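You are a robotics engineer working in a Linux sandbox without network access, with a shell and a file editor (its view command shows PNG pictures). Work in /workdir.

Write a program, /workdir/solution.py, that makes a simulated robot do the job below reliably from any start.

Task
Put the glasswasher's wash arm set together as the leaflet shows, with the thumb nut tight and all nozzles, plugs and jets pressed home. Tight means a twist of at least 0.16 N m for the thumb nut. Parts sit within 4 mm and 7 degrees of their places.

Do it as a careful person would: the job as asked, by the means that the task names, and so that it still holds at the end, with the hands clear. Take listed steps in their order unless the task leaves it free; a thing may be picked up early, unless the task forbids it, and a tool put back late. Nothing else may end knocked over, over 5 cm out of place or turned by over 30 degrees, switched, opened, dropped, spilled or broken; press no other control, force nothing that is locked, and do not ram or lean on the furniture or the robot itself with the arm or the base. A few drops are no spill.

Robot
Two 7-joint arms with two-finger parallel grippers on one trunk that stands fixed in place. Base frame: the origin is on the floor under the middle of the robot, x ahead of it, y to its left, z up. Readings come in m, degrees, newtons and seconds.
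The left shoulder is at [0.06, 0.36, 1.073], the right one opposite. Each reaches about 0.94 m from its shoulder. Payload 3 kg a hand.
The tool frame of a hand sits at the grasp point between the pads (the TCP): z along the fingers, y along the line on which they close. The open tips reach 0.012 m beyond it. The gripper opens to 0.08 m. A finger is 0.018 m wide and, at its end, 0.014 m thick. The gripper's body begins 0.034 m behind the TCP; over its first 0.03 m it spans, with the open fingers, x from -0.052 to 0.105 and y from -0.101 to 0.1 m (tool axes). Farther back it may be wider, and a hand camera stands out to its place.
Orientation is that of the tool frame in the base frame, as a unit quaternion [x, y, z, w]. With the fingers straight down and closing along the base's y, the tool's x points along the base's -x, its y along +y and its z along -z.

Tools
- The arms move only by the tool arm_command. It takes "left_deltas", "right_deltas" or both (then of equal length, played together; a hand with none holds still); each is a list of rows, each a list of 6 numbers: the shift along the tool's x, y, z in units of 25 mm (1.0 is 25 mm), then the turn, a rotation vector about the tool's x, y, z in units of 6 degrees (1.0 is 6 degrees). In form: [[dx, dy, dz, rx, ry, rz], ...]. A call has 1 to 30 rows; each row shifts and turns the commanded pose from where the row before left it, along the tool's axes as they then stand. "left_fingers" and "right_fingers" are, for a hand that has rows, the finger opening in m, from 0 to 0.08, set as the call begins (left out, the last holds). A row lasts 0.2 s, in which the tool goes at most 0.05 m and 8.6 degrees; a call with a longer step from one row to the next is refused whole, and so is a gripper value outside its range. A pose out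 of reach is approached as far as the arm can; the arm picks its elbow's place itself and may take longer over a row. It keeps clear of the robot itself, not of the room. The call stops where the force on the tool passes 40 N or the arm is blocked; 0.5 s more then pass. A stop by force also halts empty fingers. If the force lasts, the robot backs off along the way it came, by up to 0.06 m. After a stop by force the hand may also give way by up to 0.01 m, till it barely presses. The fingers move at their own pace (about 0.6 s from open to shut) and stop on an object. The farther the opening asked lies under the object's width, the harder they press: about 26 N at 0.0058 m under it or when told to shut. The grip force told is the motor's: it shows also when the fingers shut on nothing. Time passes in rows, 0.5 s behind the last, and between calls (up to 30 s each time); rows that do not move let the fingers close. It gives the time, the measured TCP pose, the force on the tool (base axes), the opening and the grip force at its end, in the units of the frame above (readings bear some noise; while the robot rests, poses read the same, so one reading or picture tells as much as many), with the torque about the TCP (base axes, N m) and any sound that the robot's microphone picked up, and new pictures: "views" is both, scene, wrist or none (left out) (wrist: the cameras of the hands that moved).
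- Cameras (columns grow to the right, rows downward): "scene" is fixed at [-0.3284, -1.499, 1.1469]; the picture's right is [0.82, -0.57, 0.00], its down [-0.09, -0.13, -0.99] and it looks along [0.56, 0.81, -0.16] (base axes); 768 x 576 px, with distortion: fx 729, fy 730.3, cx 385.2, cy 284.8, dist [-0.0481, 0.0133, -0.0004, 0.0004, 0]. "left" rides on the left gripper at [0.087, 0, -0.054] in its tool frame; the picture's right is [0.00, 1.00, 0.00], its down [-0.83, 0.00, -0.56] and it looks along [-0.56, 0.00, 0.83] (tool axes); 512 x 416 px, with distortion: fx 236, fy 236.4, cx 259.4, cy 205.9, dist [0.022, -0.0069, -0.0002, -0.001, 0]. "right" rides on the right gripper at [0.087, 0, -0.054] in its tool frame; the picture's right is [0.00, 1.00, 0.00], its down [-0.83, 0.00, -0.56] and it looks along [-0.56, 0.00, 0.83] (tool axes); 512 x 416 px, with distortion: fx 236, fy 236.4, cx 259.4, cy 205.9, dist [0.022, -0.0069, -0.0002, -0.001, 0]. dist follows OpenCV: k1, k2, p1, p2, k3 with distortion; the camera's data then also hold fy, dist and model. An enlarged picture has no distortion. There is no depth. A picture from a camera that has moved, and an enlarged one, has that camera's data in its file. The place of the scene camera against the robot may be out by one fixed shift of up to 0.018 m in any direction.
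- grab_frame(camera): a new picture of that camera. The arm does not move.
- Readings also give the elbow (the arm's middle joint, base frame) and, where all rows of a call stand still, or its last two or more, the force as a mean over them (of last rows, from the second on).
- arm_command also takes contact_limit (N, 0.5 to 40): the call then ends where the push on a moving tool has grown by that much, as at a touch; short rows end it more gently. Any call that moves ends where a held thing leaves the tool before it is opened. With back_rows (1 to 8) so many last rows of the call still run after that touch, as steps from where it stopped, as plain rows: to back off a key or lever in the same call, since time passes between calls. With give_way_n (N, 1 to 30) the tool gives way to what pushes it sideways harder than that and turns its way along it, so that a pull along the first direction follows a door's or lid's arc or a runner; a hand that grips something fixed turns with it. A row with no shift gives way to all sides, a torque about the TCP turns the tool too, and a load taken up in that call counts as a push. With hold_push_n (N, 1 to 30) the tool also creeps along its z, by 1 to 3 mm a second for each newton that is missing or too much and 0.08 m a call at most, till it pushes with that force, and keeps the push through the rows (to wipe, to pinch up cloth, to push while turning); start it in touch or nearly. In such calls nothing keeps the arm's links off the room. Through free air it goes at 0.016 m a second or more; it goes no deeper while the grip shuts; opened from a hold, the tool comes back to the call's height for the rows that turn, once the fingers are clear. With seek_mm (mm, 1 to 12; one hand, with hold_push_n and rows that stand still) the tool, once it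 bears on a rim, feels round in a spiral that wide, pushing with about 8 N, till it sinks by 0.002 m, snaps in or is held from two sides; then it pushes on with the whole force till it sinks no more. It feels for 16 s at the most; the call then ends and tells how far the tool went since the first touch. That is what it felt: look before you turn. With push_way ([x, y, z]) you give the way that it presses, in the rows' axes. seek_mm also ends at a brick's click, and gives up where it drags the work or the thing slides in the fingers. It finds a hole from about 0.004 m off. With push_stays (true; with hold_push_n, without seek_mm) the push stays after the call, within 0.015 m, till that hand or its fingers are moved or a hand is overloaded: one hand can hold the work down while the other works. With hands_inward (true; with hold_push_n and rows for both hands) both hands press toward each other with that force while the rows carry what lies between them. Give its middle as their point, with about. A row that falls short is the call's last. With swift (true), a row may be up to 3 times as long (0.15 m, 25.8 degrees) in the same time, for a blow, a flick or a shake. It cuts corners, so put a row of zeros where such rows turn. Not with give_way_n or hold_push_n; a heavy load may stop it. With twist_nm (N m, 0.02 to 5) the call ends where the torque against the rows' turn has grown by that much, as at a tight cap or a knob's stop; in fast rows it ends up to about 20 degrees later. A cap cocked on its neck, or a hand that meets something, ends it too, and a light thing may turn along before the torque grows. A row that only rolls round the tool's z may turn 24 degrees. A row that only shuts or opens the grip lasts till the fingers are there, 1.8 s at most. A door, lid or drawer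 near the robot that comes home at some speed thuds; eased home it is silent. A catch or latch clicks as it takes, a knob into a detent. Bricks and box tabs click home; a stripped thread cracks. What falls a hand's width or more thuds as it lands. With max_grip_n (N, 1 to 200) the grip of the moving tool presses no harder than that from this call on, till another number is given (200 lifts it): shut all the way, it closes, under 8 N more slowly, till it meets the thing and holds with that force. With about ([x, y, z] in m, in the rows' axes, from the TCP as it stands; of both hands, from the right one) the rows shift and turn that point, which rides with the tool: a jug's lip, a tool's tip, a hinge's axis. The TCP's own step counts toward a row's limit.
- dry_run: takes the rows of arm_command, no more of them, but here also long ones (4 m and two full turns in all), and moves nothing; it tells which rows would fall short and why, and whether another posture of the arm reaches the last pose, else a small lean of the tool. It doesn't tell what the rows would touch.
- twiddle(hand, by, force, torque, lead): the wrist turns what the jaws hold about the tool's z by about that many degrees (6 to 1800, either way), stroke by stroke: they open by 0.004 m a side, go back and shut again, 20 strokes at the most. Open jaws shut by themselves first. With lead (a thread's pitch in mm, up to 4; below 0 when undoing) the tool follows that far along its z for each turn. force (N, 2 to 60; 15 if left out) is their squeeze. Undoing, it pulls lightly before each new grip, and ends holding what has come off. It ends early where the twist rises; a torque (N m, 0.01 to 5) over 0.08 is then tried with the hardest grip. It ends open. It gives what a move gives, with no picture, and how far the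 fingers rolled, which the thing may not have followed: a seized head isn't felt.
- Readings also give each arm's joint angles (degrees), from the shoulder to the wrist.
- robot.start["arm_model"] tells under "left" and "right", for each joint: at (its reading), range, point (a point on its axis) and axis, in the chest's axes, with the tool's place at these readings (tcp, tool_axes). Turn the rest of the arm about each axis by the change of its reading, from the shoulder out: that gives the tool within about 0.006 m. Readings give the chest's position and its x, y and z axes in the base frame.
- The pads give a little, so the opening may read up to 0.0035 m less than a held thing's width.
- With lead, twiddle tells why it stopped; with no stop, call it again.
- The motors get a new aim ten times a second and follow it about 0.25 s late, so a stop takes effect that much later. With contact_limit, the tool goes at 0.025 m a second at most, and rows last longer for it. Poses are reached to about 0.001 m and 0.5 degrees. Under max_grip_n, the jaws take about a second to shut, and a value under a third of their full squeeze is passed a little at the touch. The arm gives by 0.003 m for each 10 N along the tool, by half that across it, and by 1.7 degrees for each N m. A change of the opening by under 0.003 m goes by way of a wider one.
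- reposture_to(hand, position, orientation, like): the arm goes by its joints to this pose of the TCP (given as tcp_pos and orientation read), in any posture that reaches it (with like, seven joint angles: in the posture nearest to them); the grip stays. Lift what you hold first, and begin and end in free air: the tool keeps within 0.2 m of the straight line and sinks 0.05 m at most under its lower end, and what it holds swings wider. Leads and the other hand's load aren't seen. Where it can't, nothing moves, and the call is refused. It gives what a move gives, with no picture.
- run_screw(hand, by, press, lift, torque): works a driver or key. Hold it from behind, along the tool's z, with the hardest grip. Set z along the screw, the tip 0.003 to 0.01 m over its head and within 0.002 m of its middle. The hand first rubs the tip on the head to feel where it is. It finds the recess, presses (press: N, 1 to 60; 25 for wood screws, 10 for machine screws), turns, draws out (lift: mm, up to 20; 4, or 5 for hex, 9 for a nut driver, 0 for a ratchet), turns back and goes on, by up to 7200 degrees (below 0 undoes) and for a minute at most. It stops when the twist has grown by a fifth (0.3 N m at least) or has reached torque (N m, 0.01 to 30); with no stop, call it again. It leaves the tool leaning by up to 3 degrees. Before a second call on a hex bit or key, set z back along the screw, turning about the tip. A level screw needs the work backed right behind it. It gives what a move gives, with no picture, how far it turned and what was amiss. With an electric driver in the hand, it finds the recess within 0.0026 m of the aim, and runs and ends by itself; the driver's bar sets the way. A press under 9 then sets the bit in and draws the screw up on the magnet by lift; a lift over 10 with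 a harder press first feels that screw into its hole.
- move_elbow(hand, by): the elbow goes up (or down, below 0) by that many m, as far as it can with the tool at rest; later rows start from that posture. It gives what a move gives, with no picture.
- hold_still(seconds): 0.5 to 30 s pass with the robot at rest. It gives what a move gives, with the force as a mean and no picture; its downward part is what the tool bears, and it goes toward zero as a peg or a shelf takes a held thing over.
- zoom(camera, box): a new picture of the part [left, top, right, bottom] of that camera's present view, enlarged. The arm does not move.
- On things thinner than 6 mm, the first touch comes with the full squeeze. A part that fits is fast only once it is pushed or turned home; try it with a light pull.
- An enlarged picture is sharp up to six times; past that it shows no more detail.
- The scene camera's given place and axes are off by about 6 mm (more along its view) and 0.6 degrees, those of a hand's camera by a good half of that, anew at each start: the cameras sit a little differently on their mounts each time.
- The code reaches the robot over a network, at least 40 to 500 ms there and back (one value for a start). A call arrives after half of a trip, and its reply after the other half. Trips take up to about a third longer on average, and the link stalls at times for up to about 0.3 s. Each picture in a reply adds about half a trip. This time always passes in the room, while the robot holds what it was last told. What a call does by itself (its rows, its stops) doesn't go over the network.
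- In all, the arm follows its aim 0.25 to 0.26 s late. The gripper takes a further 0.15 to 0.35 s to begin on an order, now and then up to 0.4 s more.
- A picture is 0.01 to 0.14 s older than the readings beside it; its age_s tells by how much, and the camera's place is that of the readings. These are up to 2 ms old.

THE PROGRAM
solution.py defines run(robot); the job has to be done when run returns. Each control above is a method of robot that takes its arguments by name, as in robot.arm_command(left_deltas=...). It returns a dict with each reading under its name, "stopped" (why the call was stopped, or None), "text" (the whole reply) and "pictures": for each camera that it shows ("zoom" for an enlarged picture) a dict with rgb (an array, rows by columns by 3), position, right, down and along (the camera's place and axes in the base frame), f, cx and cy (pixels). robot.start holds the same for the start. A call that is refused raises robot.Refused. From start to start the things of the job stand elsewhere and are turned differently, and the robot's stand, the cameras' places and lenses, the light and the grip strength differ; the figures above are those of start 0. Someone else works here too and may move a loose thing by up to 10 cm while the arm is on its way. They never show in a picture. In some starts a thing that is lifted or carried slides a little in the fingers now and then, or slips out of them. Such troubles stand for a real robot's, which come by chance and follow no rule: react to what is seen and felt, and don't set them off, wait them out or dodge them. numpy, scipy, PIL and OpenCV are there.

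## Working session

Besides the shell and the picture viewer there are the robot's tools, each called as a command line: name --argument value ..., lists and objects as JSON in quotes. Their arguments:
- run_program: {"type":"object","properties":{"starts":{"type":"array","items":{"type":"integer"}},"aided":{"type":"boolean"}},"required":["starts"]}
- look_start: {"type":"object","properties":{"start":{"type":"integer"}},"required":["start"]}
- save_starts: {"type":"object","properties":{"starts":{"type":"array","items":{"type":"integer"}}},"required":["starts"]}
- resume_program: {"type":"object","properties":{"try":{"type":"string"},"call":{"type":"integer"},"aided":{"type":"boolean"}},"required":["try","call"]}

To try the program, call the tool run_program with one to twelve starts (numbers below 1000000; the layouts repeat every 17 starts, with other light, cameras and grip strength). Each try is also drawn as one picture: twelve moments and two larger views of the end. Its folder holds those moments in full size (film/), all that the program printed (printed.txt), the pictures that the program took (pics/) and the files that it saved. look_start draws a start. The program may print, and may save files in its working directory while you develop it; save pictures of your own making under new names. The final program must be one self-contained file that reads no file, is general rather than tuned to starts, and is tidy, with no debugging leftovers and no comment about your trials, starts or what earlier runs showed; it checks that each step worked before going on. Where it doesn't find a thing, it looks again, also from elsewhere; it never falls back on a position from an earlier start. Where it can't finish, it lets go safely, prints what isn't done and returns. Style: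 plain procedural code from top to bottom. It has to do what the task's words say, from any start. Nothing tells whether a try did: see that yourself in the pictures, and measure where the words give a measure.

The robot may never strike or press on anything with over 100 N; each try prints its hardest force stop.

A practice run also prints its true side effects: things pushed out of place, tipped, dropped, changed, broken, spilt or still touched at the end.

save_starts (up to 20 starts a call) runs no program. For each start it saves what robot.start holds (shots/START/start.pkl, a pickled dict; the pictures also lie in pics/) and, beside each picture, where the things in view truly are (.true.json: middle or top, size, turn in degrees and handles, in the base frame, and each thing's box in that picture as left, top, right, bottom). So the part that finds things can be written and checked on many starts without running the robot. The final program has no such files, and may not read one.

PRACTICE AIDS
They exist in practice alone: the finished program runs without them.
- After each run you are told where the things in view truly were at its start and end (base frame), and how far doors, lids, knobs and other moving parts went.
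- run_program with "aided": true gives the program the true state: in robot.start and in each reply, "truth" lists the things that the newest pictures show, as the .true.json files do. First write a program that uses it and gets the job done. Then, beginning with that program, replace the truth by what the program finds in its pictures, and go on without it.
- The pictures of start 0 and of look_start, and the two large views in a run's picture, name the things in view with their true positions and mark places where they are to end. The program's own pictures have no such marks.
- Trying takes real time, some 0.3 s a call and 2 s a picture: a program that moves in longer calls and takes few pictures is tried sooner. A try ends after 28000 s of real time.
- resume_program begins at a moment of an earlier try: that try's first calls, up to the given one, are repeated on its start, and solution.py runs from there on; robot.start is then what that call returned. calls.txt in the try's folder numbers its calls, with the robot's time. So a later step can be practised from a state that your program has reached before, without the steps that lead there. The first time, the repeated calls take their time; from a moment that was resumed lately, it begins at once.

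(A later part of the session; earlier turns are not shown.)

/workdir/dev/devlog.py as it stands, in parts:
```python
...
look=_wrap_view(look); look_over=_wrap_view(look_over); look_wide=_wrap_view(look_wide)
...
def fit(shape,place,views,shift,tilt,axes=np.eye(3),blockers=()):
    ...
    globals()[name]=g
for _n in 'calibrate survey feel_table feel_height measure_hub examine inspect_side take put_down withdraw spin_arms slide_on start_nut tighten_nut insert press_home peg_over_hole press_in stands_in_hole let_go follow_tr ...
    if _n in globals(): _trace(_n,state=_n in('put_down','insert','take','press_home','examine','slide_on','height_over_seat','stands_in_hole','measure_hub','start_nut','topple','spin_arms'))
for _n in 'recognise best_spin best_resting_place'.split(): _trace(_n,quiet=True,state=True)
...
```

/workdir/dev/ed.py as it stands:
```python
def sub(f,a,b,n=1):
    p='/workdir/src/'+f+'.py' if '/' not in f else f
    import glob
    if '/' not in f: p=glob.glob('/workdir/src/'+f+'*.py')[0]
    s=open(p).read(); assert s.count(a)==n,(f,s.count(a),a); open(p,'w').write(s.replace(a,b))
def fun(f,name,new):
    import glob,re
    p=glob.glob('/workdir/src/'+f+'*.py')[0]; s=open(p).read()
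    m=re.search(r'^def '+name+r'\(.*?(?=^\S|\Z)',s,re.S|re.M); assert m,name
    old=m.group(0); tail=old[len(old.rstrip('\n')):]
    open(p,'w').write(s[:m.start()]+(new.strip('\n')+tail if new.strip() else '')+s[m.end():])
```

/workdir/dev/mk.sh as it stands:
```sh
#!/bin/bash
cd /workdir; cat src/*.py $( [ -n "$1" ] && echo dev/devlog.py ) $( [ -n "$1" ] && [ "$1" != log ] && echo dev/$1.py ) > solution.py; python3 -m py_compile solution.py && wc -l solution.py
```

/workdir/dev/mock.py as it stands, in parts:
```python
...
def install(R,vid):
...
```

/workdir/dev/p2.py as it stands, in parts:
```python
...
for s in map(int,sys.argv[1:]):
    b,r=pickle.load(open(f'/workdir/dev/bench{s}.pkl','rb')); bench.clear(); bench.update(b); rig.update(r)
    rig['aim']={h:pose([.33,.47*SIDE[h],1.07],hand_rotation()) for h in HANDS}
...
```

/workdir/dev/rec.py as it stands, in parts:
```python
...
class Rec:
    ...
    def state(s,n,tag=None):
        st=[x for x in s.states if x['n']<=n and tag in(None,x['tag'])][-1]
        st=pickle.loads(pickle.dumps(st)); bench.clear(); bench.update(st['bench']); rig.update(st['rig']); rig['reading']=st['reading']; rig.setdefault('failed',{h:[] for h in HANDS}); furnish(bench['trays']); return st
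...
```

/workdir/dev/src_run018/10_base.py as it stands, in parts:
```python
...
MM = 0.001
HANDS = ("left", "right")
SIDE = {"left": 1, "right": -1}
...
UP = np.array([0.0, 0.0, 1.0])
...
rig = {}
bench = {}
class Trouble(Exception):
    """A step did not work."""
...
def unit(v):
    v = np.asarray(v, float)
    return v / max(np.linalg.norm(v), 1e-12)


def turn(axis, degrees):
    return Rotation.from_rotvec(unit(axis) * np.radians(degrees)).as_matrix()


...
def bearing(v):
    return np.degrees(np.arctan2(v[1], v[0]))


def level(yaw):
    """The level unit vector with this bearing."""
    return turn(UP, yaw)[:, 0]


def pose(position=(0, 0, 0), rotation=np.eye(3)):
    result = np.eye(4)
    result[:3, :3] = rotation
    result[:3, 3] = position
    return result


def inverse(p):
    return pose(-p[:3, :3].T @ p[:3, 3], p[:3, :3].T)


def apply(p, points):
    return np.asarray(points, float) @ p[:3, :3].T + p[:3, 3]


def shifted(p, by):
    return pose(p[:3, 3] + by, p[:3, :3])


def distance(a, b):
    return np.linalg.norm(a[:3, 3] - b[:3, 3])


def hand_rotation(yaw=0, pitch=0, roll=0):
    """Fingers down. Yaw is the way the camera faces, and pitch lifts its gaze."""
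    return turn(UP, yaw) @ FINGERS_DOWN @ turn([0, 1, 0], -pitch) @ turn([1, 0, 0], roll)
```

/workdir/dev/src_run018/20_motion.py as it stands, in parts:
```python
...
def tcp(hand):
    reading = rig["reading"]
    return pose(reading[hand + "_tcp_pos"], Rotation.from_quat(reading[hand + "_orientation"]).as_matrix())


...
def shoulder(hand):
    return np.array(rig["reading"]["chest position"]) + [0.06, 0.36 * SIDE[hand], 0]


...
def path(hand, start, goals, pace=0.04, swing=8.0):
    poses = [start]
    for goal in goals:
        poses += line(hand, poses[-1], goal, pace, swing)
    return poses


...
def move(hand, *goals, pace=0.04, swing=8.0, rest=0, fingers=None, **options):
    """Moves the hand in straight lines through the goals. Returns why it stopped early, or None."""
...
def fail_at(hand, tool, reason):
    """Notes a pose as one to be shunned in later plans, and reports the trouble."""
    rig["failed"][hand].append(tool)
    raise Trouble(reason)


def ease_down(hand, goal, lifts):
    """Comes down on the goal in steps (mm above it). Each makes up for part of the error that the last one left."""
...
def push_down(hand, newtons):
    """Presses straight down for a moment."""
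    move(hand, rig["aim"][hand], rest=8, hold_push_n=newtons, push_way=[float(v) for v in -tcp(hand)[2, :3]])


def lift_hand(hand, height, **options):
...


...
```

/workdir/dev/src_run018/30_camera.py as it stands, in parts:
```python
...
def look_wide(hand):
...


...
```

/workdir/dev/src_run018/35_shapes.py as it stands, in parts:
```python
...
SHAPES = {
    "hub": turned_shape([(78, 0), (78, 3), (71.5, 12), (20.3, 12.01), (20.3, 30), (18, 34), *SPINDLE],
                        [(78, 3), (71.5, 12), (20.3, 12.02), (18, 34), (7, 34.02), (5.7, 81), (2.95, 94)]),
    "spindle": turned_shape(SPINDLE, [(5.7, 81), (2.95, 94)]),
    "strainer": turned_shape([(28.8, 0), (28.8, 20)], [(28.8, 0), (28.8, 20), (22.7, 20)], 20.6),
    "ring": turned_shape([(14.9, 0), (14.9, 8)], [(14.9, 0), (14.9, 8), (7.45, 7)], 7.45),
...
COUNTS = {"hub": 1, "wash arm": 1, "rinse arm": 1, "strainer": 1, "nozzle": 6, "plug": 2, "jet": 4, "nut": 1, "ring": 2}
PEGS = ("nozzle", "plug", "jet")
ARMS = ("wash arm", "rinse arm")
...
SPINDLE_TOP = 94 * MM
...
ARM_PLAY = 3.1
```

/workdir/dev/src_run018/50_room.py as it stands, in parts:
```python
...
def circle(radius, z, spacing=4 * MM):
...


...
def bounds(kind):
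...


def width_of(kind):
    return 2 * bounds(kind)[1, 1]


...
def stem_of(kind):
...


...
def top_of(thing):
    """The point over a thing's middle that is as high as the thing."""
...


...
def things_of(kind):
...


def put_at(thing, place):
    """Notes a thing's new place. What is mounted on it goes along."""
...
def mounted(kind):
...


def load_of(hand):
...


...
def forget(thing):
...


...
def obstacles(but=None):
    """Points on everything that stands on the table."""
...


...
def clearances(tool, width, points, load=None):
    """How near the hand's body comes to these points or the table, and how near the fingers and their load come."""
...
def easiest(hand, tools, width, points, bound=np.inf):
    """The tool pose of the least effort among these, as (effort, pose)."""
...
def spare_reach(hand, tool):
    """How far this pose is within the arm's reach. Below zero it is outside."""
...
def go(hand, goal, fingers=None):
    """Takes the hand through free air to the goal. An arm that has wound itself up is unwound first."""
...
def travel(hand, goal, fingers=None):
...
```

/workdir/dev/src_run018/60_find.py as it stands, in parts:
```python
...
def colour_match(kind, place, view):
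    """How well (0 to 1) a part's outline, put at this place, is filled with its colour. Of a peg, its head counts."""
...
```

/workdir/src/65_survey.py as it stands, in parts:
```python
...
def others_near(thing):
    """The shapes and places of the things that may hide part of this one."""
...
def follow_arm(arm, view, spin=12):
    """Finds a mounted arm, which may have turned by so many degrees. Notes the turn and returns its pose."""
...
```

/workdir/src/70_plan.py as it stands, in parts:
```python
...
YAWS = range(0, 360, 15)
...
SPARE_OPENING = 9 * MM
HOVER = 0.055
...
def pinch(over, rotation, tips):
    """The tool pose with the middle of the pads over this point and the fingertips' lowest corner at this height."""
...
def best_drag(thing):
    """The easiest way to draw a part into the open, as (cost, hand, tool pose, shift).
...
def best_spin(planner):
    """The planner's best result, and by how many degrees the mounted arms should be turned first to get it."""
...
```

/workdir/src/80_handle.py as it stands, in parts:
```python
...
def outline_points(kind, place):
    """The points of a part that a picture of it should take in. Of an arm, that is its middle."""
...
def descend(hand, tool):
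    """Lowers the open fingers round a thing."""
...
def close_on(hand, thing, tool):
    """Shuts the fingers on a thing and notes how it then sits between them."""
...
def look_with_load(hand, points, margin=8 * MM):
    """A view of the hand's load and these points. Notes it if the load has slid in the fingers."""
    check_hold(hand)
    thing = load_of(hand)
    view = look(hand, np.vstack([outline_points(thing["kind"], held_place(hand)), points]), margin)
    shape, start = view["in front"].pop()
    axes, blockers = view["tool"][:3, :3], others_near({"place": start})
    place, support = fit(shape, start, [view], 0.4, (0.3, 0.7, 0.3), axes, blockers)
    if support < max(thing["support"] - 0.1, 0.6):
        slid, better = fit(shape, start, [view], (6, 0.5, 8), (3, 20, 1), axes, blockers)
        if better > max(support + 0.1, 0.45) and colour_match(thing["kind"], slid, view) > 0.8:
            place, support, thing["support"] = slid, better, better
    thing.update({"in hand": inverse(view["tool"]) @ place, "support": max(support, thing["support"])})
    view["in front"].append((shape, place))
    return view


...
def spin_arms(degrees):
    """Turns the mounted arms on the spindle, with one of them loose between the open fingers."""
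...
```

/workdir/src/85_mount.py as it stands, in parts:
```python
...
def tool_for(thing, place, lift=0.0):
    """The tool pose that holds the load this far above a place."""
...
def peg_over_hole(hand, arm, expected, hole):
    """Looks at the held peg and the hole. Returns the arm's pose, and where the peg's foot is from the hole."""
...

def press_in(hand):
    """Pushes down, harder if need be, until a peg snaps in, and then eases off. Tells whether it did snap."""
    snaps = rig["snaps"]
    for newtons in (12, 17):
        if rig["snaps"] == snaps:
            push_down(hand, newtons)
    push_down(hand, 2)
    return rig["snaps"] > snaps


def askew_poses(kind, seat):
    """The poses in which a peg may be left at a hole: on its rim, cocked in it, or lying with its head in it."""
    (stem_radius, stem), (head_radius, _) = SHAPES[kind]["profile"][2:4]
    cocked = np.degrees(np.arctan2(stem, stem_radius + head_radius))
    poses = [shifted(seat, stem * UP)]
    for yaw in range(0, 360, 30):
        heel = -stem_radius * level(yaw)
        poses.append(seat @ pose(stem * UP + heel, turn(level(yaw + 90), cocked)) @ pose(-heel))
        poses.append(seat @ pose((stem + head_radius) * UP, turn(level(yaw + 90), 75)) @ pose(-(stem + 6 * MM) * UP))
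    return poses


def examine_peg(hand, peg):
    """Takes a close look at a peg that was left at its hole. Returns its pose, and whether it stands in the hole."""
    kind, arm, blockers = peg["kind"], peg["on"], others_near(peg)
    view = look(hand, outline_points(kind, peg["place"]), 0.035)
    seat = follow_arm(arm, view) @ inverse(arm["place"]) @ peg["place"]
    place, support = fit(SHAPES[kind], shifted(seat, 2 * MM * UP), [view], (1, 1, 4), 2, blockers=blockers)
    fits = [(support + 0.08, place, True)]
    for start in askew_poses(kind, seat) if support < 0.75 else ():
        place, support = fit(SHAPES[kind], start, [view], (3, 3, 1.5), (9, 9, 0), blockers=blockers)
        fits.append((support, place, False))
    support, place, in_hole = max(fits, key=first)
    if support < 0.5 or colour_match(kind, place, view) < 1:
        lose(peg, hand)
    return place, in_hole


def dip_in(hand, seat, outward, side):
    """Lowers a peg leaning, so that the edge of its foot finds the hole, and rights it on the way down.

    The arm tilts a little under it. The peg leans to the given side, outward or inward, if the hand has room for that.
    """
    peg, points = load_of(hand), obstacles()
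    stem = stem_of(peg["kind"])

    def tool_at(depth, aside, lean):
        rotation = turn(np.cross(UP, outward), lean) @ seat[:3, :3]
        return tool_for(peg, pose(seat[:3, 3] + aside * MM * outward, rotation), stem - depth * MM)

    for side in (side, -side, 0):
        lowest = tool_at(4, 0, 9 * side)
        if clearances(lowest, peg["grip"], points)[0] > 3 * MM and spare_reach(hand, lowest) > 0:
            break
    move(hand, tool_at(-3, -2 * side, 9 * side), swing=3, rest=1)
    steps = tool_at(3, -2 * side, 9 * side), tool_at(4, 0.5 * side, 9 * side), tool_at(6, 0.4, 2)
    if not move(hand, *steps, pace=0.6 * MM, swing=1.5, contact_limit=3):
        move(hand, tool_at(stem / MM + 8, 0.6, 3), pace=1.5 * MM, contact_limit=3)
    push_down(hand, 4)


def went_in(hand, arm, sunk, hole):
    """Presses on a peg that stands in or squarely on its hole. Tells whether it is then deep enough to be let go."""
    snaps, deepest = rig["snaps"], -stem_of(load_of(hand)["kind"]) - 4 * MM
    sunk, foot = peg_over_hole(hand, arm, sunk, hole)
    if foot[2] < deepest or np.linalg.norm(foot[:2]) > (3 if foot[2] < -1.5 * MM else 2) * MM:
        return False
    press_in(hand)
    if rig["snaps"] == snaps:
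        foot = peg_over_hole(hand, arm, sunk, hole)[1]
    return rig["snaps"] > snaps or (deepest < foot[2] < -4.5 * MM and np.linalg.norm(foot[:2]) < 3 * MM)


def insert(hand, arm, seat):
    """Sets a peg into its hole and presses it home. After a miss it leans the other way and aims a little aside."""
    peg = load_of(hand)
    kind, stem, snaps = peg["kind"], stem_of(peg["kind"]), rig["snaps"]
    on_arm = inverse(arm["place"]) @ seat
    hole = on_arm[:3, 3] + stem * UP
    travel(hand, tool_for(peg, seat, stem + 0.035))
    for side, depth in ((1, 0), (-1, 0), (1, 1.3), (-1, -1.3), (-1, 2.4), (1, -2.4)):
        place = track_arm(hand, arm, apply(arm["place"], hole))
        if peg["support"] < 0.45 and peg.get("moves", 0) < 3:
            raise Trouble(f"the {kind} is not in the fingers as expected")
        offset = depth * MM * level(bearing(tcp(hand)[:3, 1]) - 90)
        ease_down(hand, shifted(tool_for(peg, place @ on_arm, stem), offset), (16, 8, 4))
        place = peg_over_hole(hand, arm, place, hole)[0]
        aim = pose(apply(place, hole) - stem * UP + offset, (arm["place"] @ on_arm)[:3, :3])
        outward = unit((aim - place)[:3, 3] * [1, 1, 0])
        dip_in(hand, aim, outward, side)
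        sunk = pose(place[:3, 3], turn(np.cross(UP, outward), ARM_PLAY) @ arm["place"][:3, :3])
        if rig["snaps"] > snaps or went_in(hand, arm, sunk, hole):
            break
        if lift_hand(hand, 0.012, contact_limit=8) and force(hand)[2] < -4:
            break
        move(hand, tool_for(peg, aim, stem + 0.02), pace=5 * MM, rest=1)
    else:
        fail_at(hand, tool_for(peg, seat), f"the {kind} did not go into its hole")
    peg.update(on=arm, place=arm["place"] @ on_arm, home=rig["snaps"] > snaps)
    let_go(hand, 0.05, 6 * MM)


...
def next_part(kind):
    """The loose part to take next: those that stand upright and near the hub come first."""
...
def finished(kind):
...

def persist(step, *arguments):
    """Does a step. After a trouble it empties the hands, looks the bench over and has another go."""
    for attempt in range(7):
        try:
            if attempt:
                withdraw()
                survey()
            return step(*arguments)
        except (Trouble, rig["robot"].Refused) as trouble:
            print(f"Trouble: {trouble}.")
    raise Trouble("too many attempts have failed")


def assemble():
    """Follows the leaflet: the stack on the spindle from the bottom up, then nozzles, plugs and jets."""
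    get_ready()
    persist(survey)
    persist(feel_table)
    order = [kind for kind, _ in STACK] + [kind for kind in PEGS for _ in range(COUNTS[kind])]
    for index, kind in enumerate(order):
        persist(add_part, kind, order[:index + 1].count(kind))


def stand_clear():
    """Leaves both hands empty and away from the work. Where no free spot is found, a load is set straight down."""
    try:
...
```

View /workdir/pics/s.png

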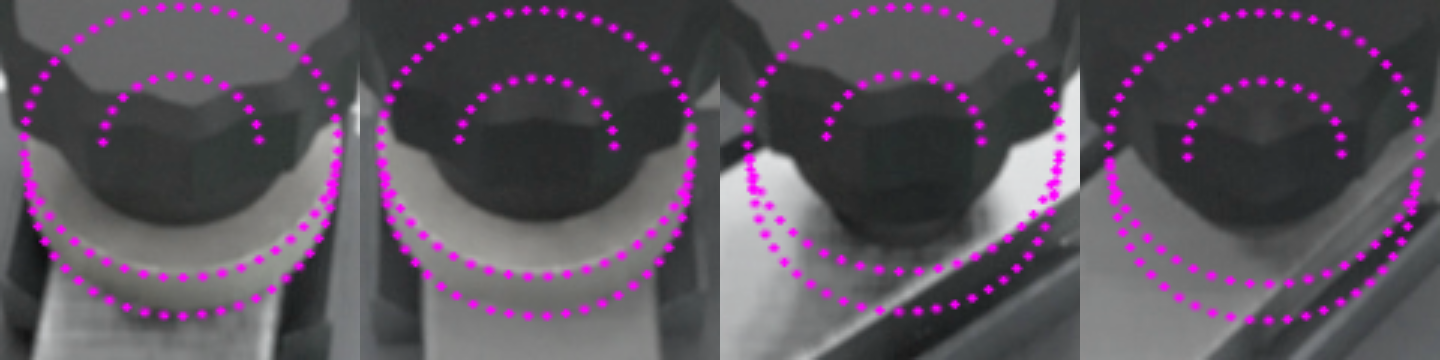

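```bash
cd /workdir; cat > dev/a.py <<'E'
import sys; sys.path.insert(0,'/workdir/dev')
from ed import *
sub('85','turn(level(yaw + 90), 75))','turn(level(yaw + 90), 82))')
sub('85','(3, 3, 1.5), (9, 9, 0), blockers','(4, 4, 2), (10, 10, 12), blockers')
sub('85','if support < 0.5 or colour_match(kind, place, view) < 1:','if support < 0.55 or colour_match(kind, place, view) < 1:')
fun('85','press_in','''def press_in(hand):
    """Pushes down, harder if need be, until a peg snaps in, and then eases off. Returns how far the hand sank."""
    snaps, start = rig["snaps"], tcp(hand)
    for newtons in (12, 17):
        if rig["snaps"] == snaps:
            push_down(hand, newtons)
    sank = (start - tcp(hand))[2, 3]
    push_down(hand, 2)
    return sank
''')
fun('85','dip_in','''def dip_in(hand, seat, outward, side):
    """Lowers a peg leaning, so that the edge of its foot finds the hole, and rights it on the way down.

    The arm sags a little under it. The peg leans to the given side, outward or inward, if the hand has room for that.
    """
    peg, points = load_of(hand), obstacles()
    stem, sag = stem_of(peg["kind"]), np.radians(ARM_PLAY) * np.linalg.norm(outward) / MM

    def tool_at(depth, aside, lean):
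        rotation = turn(np.cross(UP, outward), lean) @ seat[:3, :3]
        return tool_for(peg, pose(seat[:3, 3] + aside * MM * unit(outward), rotation), stem - depth * MM)

    for side in (side, -side, 0):
        lowest = tool_at(4, 0, 9 * side)
        if clearances(lowest, peg["grip"], points)[0] > 3 * MM and spare_reach(hand, lowest) > 0:
            break
    move(hand, tool_at(-3, 0.4 - 2 * side, 9 * side), swing=3, rest=1)
    steps = (tool_at(min(0.5 * sag, 3), 0.4 - 2 * side, 9 * side),
             tool_at(min(0.8 * sag, 4), 0.4 + 0.5 * side, 9 * side), tool_at(min(sag + 2, 6), 0.6, 2))
    stopped = move(hand, *steps, pace=0.6 * MM, swing=1.5, contact_limit=3)
    stopped = stopped or move(hand, tool_at(stem / MM + 8, 0.6, 3), pace=1.5 * MM, contact_limit=3)
    if "passed its limit" in str(stopped):
        raise Trouble(f"the {peg['kind']} met something hard")
    push_down(hand, 4)
''')
fun('85','went_in','''def went_in(hand, arm, sunk, hole):
    """Presses on a peg that stands in or squarely on its hole. Tells whether it is then deep enough to be let go."""
    peg, snaps = load_of(hand), rig["snaps"]
    deepest = -stem_of(peg["kind"]) - 4 * MM
    sunk, foot = peg_over_hole(hand, arm, sunk, hole)
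    if foot[2] < deepest or np.linalg.norm(foot[:2]) > (3 if foot[2] < -1.5 * MM else 2) * MM:
        return False
    sank = press_in(hand)
    if rig["snaps"] > snaps:
        return True
    foot = peg_over_hole(hand, arm, sunk, hole)[1]
    aside = (sunk[:3, :2] @ foot[:2]) @ tcp(hand)[:3, 1]
    return (deepest < foot[2] < -4.5 * MM and np.linalg.norm(foot[:2]) < 3 * MM and abs(aside) < 1.3 * MM
            and sank > 3.3 * MM and peg["last support"] > 0.62)
''')
sub('85','''outward = unit((aim - place)[:3, 3] * [1, 1, 0])''','''outward = (aim - place)[:3, 3] * [1, 1, 0]''')
sub('80','''    thing.update({"in hand": inverse(view["tool"]) @ place, "support": max(support, thing["support"])})''',
'''    thing.update({"in hand": inverse(view["tool"]) @ place, "support": max(support, thing["support"]),
                  "last support": support})''')
fun('85','press_home','''def take_back(peg, place):
    """Takes up again a peg that was left askew at its hole."""
    kind, points = peg["kind"], obstacles(but=peg)
    head, tips = apply(place, (stem_of(kind) + 6 * MM) * UP), peg["place"][2, 3] + stem_of(kind) + 2 * MM
    yaws = [yaw for yaw in YAWS if abs(place[:3, 2] @ level(yaw + 90)) < 0.2]
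    tools = [pinch(head, hand_rotation(yaw, pitch), tips) for yaw in yaws for pitch in (0, -15, 15)]
    width = width_of(kind) + SPARE_OPENING
    cost, tool, hand = min(((*easiest(hand, tools, width, points), hand) for hand in HANDS), key=first)
    if not np.isfinite(cost):
        return spin_arms(35)
    travel(hand, shifted(tool, HOVER * UP), width)
    descend(hand, tool)
    forget(peg)
    peg = {"kind": kind, "place": place, "askew": True}
    close_on(hand, peg, tool)
    bench["things"].append(peg)
    lift_hand(hand, 0.05)


def press_home(peg):
    """Presses a peg that stands in its hole with the shut fingertips, until it snaps in or is felt to be home."""
    def planner():
        crown, points = apply(peg["place"], bounds(peg["kind"])[1, 2] * UP), obstacles(but=peg)
        tools = [pinch(crown, hand_rotation(yaw), crown[2] + 3.5 * MM) for yaw in YAWS]
        return min(((*easiest(hand, tools, 0.0, points), hand) for hand in HANDS), key=first)

    (cost, tool, hand), spin = best_spin(planner)
    if spin:
        spin_arms(spin)
        cost, tool, hand = planner()
    if not np.isfinite(cost):
        raise Trouble(f"a {peg['kind']} is out of reach")
    travel(hand, shifted(tool, 0.045 * UP), 0.0)
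    was, snaps = peg["place"], rig["snaps"]
    place, in_hole = examine_peg(hand, peg)
    if not in_hole:
        return take_back(peg, place)
    tool = peg["place"] @ inverse(was) @ tool
    ease_down(hand, tool, (14, 8))
    move(hand, shifted(tool, -0.014 * UP), pace=2 * MM, contact_limit=3)
    press_in(hand)
    sag = np.radians(ARM_PLAY) * distance(peg["place"], peg["on"]["place"])
    proud = (tcp(hand) - tool)[2, 3] + 3.5 * MM + sag
    peg["home"] = rig["snaps"] > snaps or -1.5 * MM < proud < 2 * MM
    move(hand, shifted(tool, 0.04 * UP), pace=0.012, rest=1)
    if not peg["home"]:
        fail_at(hand, tool, f"a {peg['kind']} is not pressed home")
''')
fun('65','measure_hub','''def outlooks_on_hub():
    """The hand that is best placed to look at the hub, and two poses for it on opposite sides."""
    if not things_of("hub"):
        raise Trouble("the hub is not to be seen")
    middle = things_of("hub")[0]["place"][:3, 3]
    hand = min(HANDS, key=lambda hand: np.linalg.norm(shoulder(hand) - middle) + bool(load_of(hand)))
    yaw = bearing(middle - shoulder(hand)) - 20 * SIDE[hand]
    return hand, [pose(middle + 0.17 * UP, hand_rotation(yaw + side)) for side in (-85, 85)]


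def measure_hub():
    """Finds the hub's axis closely, from two opposite sides, so that the camera's errors cancel."""
    hand, outlooks = outlooks_on_hub()
    hub, views = things_of("hub")[0], []
    for outlook in outlooks:
        travel(hand, outlook)
        views.append(look(hand, apply(hub["place"], [*circle(0.075, 0.012), SPINDLE_TOP * UP]), 6 * MM))
    start = pose([*hub["place"][:2, 3], bench["table"]])
    place, support = fit(SHAPES["hub"], start, views, (6, 6, 0), 0, blockers=others_near(hub))
    if support < 0.38:
        raise Trouble("the hub is not where it was")
    put_at(hub, place)
    hub["measured"] = True
''')
sub('85','''def persist(step, *arguments):''','''def check_set():
    """Looks the set over from two sides. A peg or the upper ring that is not seen in its place is not done."""
    if not things_of("hub")[0].get("measured"):
        measure_hub()
    hand, outlooks = outlooks_on_hub()
    ring, pegs = mounted("ring")[-1], [peg for kind in PEGS for peg in mounted(kind)]
    close_views, matches = [], []
    for outlook in outlooks:
        travel(hand, outlook)
        close_views.append(look(hand, outline_points("ring", ring["place"]), 0.04))
        view = look_wide(hand)
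        arms = {kind: follow_arm(mounted(kind)[0], view) for kind in ARMS}
        places = [arms[peg["on"]["kind"]] @ inverse(peg["on"]["place"]) @ peg["place"] for peg in pegs]
        matches.append([colour_match(peg["kind"], place, view) for peg, place in zip(pegs, places)])
    ring["home"] = fit(SHAPES["ring"], ring["place"], close_views, 2, 2, blockers=others_near(ring))[1] > 0.55
    for peg, match in zip(pegs, np.max(matches, axis=0)):
        peg["home"] = match > 0.8


def persist(step, *arguments):''')
sub('85','''        persist(add_part, kind, order[:index + 1].count(kind))
''','''        persist(add_part, kind, order[:index + 1].count(kind))
    persist(check_set)
    for kind in PEGS:
        persist(add_part, kind, COUNTS[kind])
''')
sub('85','''        assemble()
        print("The wash arm set is together.")
    except (Trouble, robot.Refused) as trouble:
        left = [f"{count - len(finished(kind))} x {kind}" for kind, count in COUNTS.items()
                if kind != "hub" and len(finished(kind)) < count]
        print(f"Stopped: {trouble}. Not fitted: {', '.join(left)}.")
''','''        assemble()
    except (Trouble, robot.Refused) as trouble:
        print(f"Stopped: {trouble}.")
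    left = [f"{count - len(finished(kind))} x {kind}" for kind, count in COUNTS.items()
            if kind != "hub" and len(finished(kind)) < count]
    print(f"Not fitted: {', '.join(left)}." if left else "The wash arm set is together.")
''')
sub('/workdir/dev/devlog.py','press_in stands_in_hole let_go','press_in examine_peg take_back check_set let_go')
sub('/workdir/dev/devlog.py',"'stands_in_hole','measure_hub'","'examine_peg','check_set','drag','measure_hub'")
E
python3 dev/a.py; dev/mk.sh log; python3 dev/und.py | grep -v "unused local"; cat dev/mock.py | head -60; cat dev/p2.py
```

```text
2556 solution.py
unused []
long [(380, 124), (391, 123), (394, 132), (576, 125), (1274, 124), (1316, 122), (1517, 122), (1958, 124), (2471, 152), (2490, 130), (2492, 152), (2495, 225), (2502, 133), (2503, 193), (2515, 192), (2519, 123), (2523, 163), (2525, 207), (2527, 247), (2537, 122), (2541, 125), (2546, 322), (2547, 207), (2556, 215)]
from rec import *
import rec,off
G=off.__dict__
def install(R,vid):
    class Rb:
        Refused=RuntimeError
    rig['robot']=Rb
    def call(control,**a):
        r=rig['reading']
        for h in HANDS:
            if h+'_deltas' in a:
                p=rig['aim'][h] if 0 else tcp(h)
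                for row in a[h+'_deltas']:
                    assert np.linalg.norm(row[:3])<=2.001 and np.linalg.norm(row[3:])*6<=8.6 or not any(row[:5]),row
                    p=p@pose(np.array(row[:3])*.025,Rotation.from_rotvec(np.array(row[3:])*6,degrees=True).as_matrix())
                r[h+'_tcp_pos']=p[:3,3]; r[h+'_orientation']=Rotation.from_matrix(p[:3,:3]).as_quat()
                if h+'_fingers' in a: r[h+'_grip_width']=a[h+'_fingers']
                print('  call',h,len(a[h+'_deltas']),(p[:3,3]*1000).round(1),p[:3,2].round(3),{k:v for k,v in a.items() if 'deltas' not in k and k!='push_way'})
        return dict(r,stopped=None,text='')
    def look(hand,points,margin=0.01):
        v=R.view(vid); ld=load_of(hand)
        v['in front']=[(fingers_shape(opening(hand)),tcp(hand))]+([(SHAPES[ld['kind']],tcp(hand)@ld['in hand'])] if ld else [])
        v['tool']=tcp(hand); print('  look'); return v
    G['call']=call; G['look']=look
from off import *
def desc(tool,hand):
    z=tool[:3,2]; return f"tw{twist(hand,tool):.0f} lean{angle_between(z,-UP):.0f}"
for s in map(int,sys.argv[1:]):
    b,r=pickle.load(open(f'/workdir/dev/bench{s}.pkl','rb')); bench.clear(); bench.update(b); rig.update(r)
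    rig['aim']={h:pose([.33,.47*SIDE[h],1.07],hand_rotation()) for h in HANDS}
    def sethand(h,p,w):
        rig['aim'][h]=p; rig['reading'].update({h+'_tcp_pos':p[:3,3],h+'_orientation':Rotation.from_matrix(p[:3,:3]).as_quat(),h+'_grip_width':w})
    for h in HANDS: sethand(h,rig['aim'][h],.08)
    inv={1:'plug',5:'jet',7:'nozzle'}.get(s)
    if inv: th=things_of(inv)[0]; th['place']=rested(inv,middle_of(th),turn([1,0,0],180))
    print('== start',s,things_of('hub')[0]['place'][:3,3]); T0=time.time()
    for kind in [k for k,_ in STACK]+[k for k in PEGS for _ in range(COUNTS[k])]:
        thing=next_part(kind); o=f'{kind:9s}'; odd=False
        for rnd in range(5):
            t0=time.time()
            for direct in (True,False):
                (cost,hand,tool),spin=best_spin(lambda:best_grasp(thing,direct))
                if cost<(12+6*rnd if direct else np.inf): break
            o+=f" | {attitude(thing['place'])[:3]} {'D' if direct else 'I'} {cost:.1f} {hand} spin{spin} {desc(tool,hand) if tool is not None else ''} {time.time()-t0:.1f}s"
            odd|=cost>5 or spin!=0 or not direct or attitude(thing['place'])!='upright'
            if tool is None:
                pts=obstacles(but=thing); way=max([0.025*level(y) for y in YAWS],key=lambda way: sum(gap(bounds(kind)[None], shifted(thing["place"], sh * way), pts) for sh in (0.25, 0.5, 1)))
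                thing['place']=shifted(thing['place'],0.6*way); o+=f' DRAG {way.round(3)}'; continue
            if spin: w=mounted('wash arm')[0]; put_at(w,w['place']@pose(rotation=turn(UP,spin)))
            thing.update({'held':hand,'in hand':inverse(tool)@thing['place']}); sethand(hand,shifted(tool,.035*UP),span(thing,tool))
            t0=time.time(); (cost,base,seat),spin=best_spin(lambda:best_seat(hand,thing,obstacles()))
            if np.isfinite(cost):
                odd|=spin!=0
                if spin: w=mounted('wash arm')[0]; put_at(w,w['place']@pose(rotation=turn(UP,spin))); cost,base,seat=best_seat(hand,thing,obstacles())
                t1=time.time(); way=route(hand,tool_for(thing,seat,.05),opening(hand))
                o+=f" -> {cost:.1f} spin{spin} {desc(tool_for(thing,seat),hand)} {t1-t0:.1f}s route {time.time()-t1:.1f}s"+(f" yaw{bearing(seat[:3,0]):.0f}" if kind in ARMS else '')
                thing.update(held=None,on=base,place=seat); break
            tool,place=best_resting_place(hand,thing); o+=f" -> down {desc(tool,hand)} {place[:3,3].round(2)} {time.time()-t0:.1f}s"
            thing.update(held=None,place=place)
        if odd: print(o,flush=True)
    print(f'   total {time.time()-T0:.0f}s',flush=True)
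```

```bash
cd /workdir/dev; free -m | head -2; nproc; grep -h "^calls" ../runs/018_*/log.txt | cut -c1-70; cat > a.py <<'E'
from mock import *
R=Rec('018','54'); R.state(10000,'best_spin'); jet=next_part('jet'); print(jet['place'].round(3))
t=time.time(); (cost,hand,tool,way),spin=best_spin(lambda:best_drag(jet)); print(cost,hand,tool.round(3),way,spin,time.time()-t, top_of(jet))
R=Rec('018','55'); f=[f for f in R.fits if f['who']=='stands_in_hole'][1]; R.state(f['n'],'stands_in_hole'); install(R,f['ids'][0])
peg=[p for p in mounted('plug') if not p.get('home')][0]; hand=R.view(f['ids'][0])['hand']
rig['snaps']=0; pl,ih=examine_peg(hand,peg); print(pl.round(3),ih)
try: take_back(peg,pl)
except Trouble as e: print(e)
E
python3 a.py
```

```text
               total        used        free      shared  buff/cache   available
Mem:            3987         367        3386          13         479        3620
2
calls 876 views 202 cpu 205.2862 wall 3459.6211 rss 300 {'hold_still':
calls 527 views 128 cpu 120.456 wall 2488.897 rss 298 {'hold_still': [
calls 632 views 147 cpu 208.8413 wall 2438.3203 rss 305 {'hold_still':
calls 681 views 156 cpu 235.4928 wall 2448.5466 rss 304 {'hold_still':
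calls 625 views 143 cpu 153.2574 wall 2670.9125 rss 297 {'hold_still':
calls 558 views 132 cpu 132.3197 wall 2370.1173 rss 296 {'hold_still':
calls 661 views 155 cpu 155.0167 wall 2841.0613 rss 302 {'hold_still':
calls 856 views 204 cpu 310.3016 wall 3384.4214 rss 300 {'hold_still':
calls 527 views 128 cpu 138.4563 wall 2169.8818 rss 299 {'hold_still':
calls 625 views 141 cpu 158.2494 wall 2507.3863 rss 299 {'hold_still':
[[-0.    -0.407 -0.914  0.503]
 [ 0.    -0.914  0.407 -0.111]
 [-1.     0.     0.     0.746]
 [ 0.     0.     0.     1.   ]]
0.00437130550923588 left [[ 0.     1.     0.     0.492]
 [ 0.94  -0.     0.342 -0.107]
 [ 0.342  0.    -0.94   0.766]
 [ 0.     0.     0.     1.   ]] [0.    0.025 0.   ] 0 0.5525729656219482 [ 0.492 -0.106  0.752]
  look
[[ 0.991 -0.    -0.137  0.591]
 [ 0.137  0.014  0.991  0.069]
 [ 0.002 -1.     0.014  0.806]
 [ 0.     0.     0.     1.   ]] False
  call right 2 [586.   84.5 865.5] [-0.    -0.006 -1.   ] {'right_fingers': 0.030938483537985964}
  call right 2 [586.   84.3 840.5] [-0.    -0.006 -1.   ] {}
  call right 2 [587.7  84.8 835.4] [-0.    -0.003 -1.   ] {}
  call right 5 [588.5  85.  811.8] [-0.    -0.001 -1.   ] {'contact_limit': 5}
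  call right 1 [588.5  85.  811.8] [-0.    -0.001 -1.   ] {'right_fingers': 0.0}
  look
  call right 2 [588.5  85.  811.8] [-0.    -0.001 -1.   ] {'right_fingers': 0.009000000000000001}
  call right 2 [588.5  85.  811.8] [-0.    -0.001 -1.   ] {'right_fingers': 0.018000000000000002}
  call right 2 [588.5  85.  811.8] [-0.    -0.001 -1.   ] {'right_fingers': 0.027000000000000003}
the right hand does not come free
```

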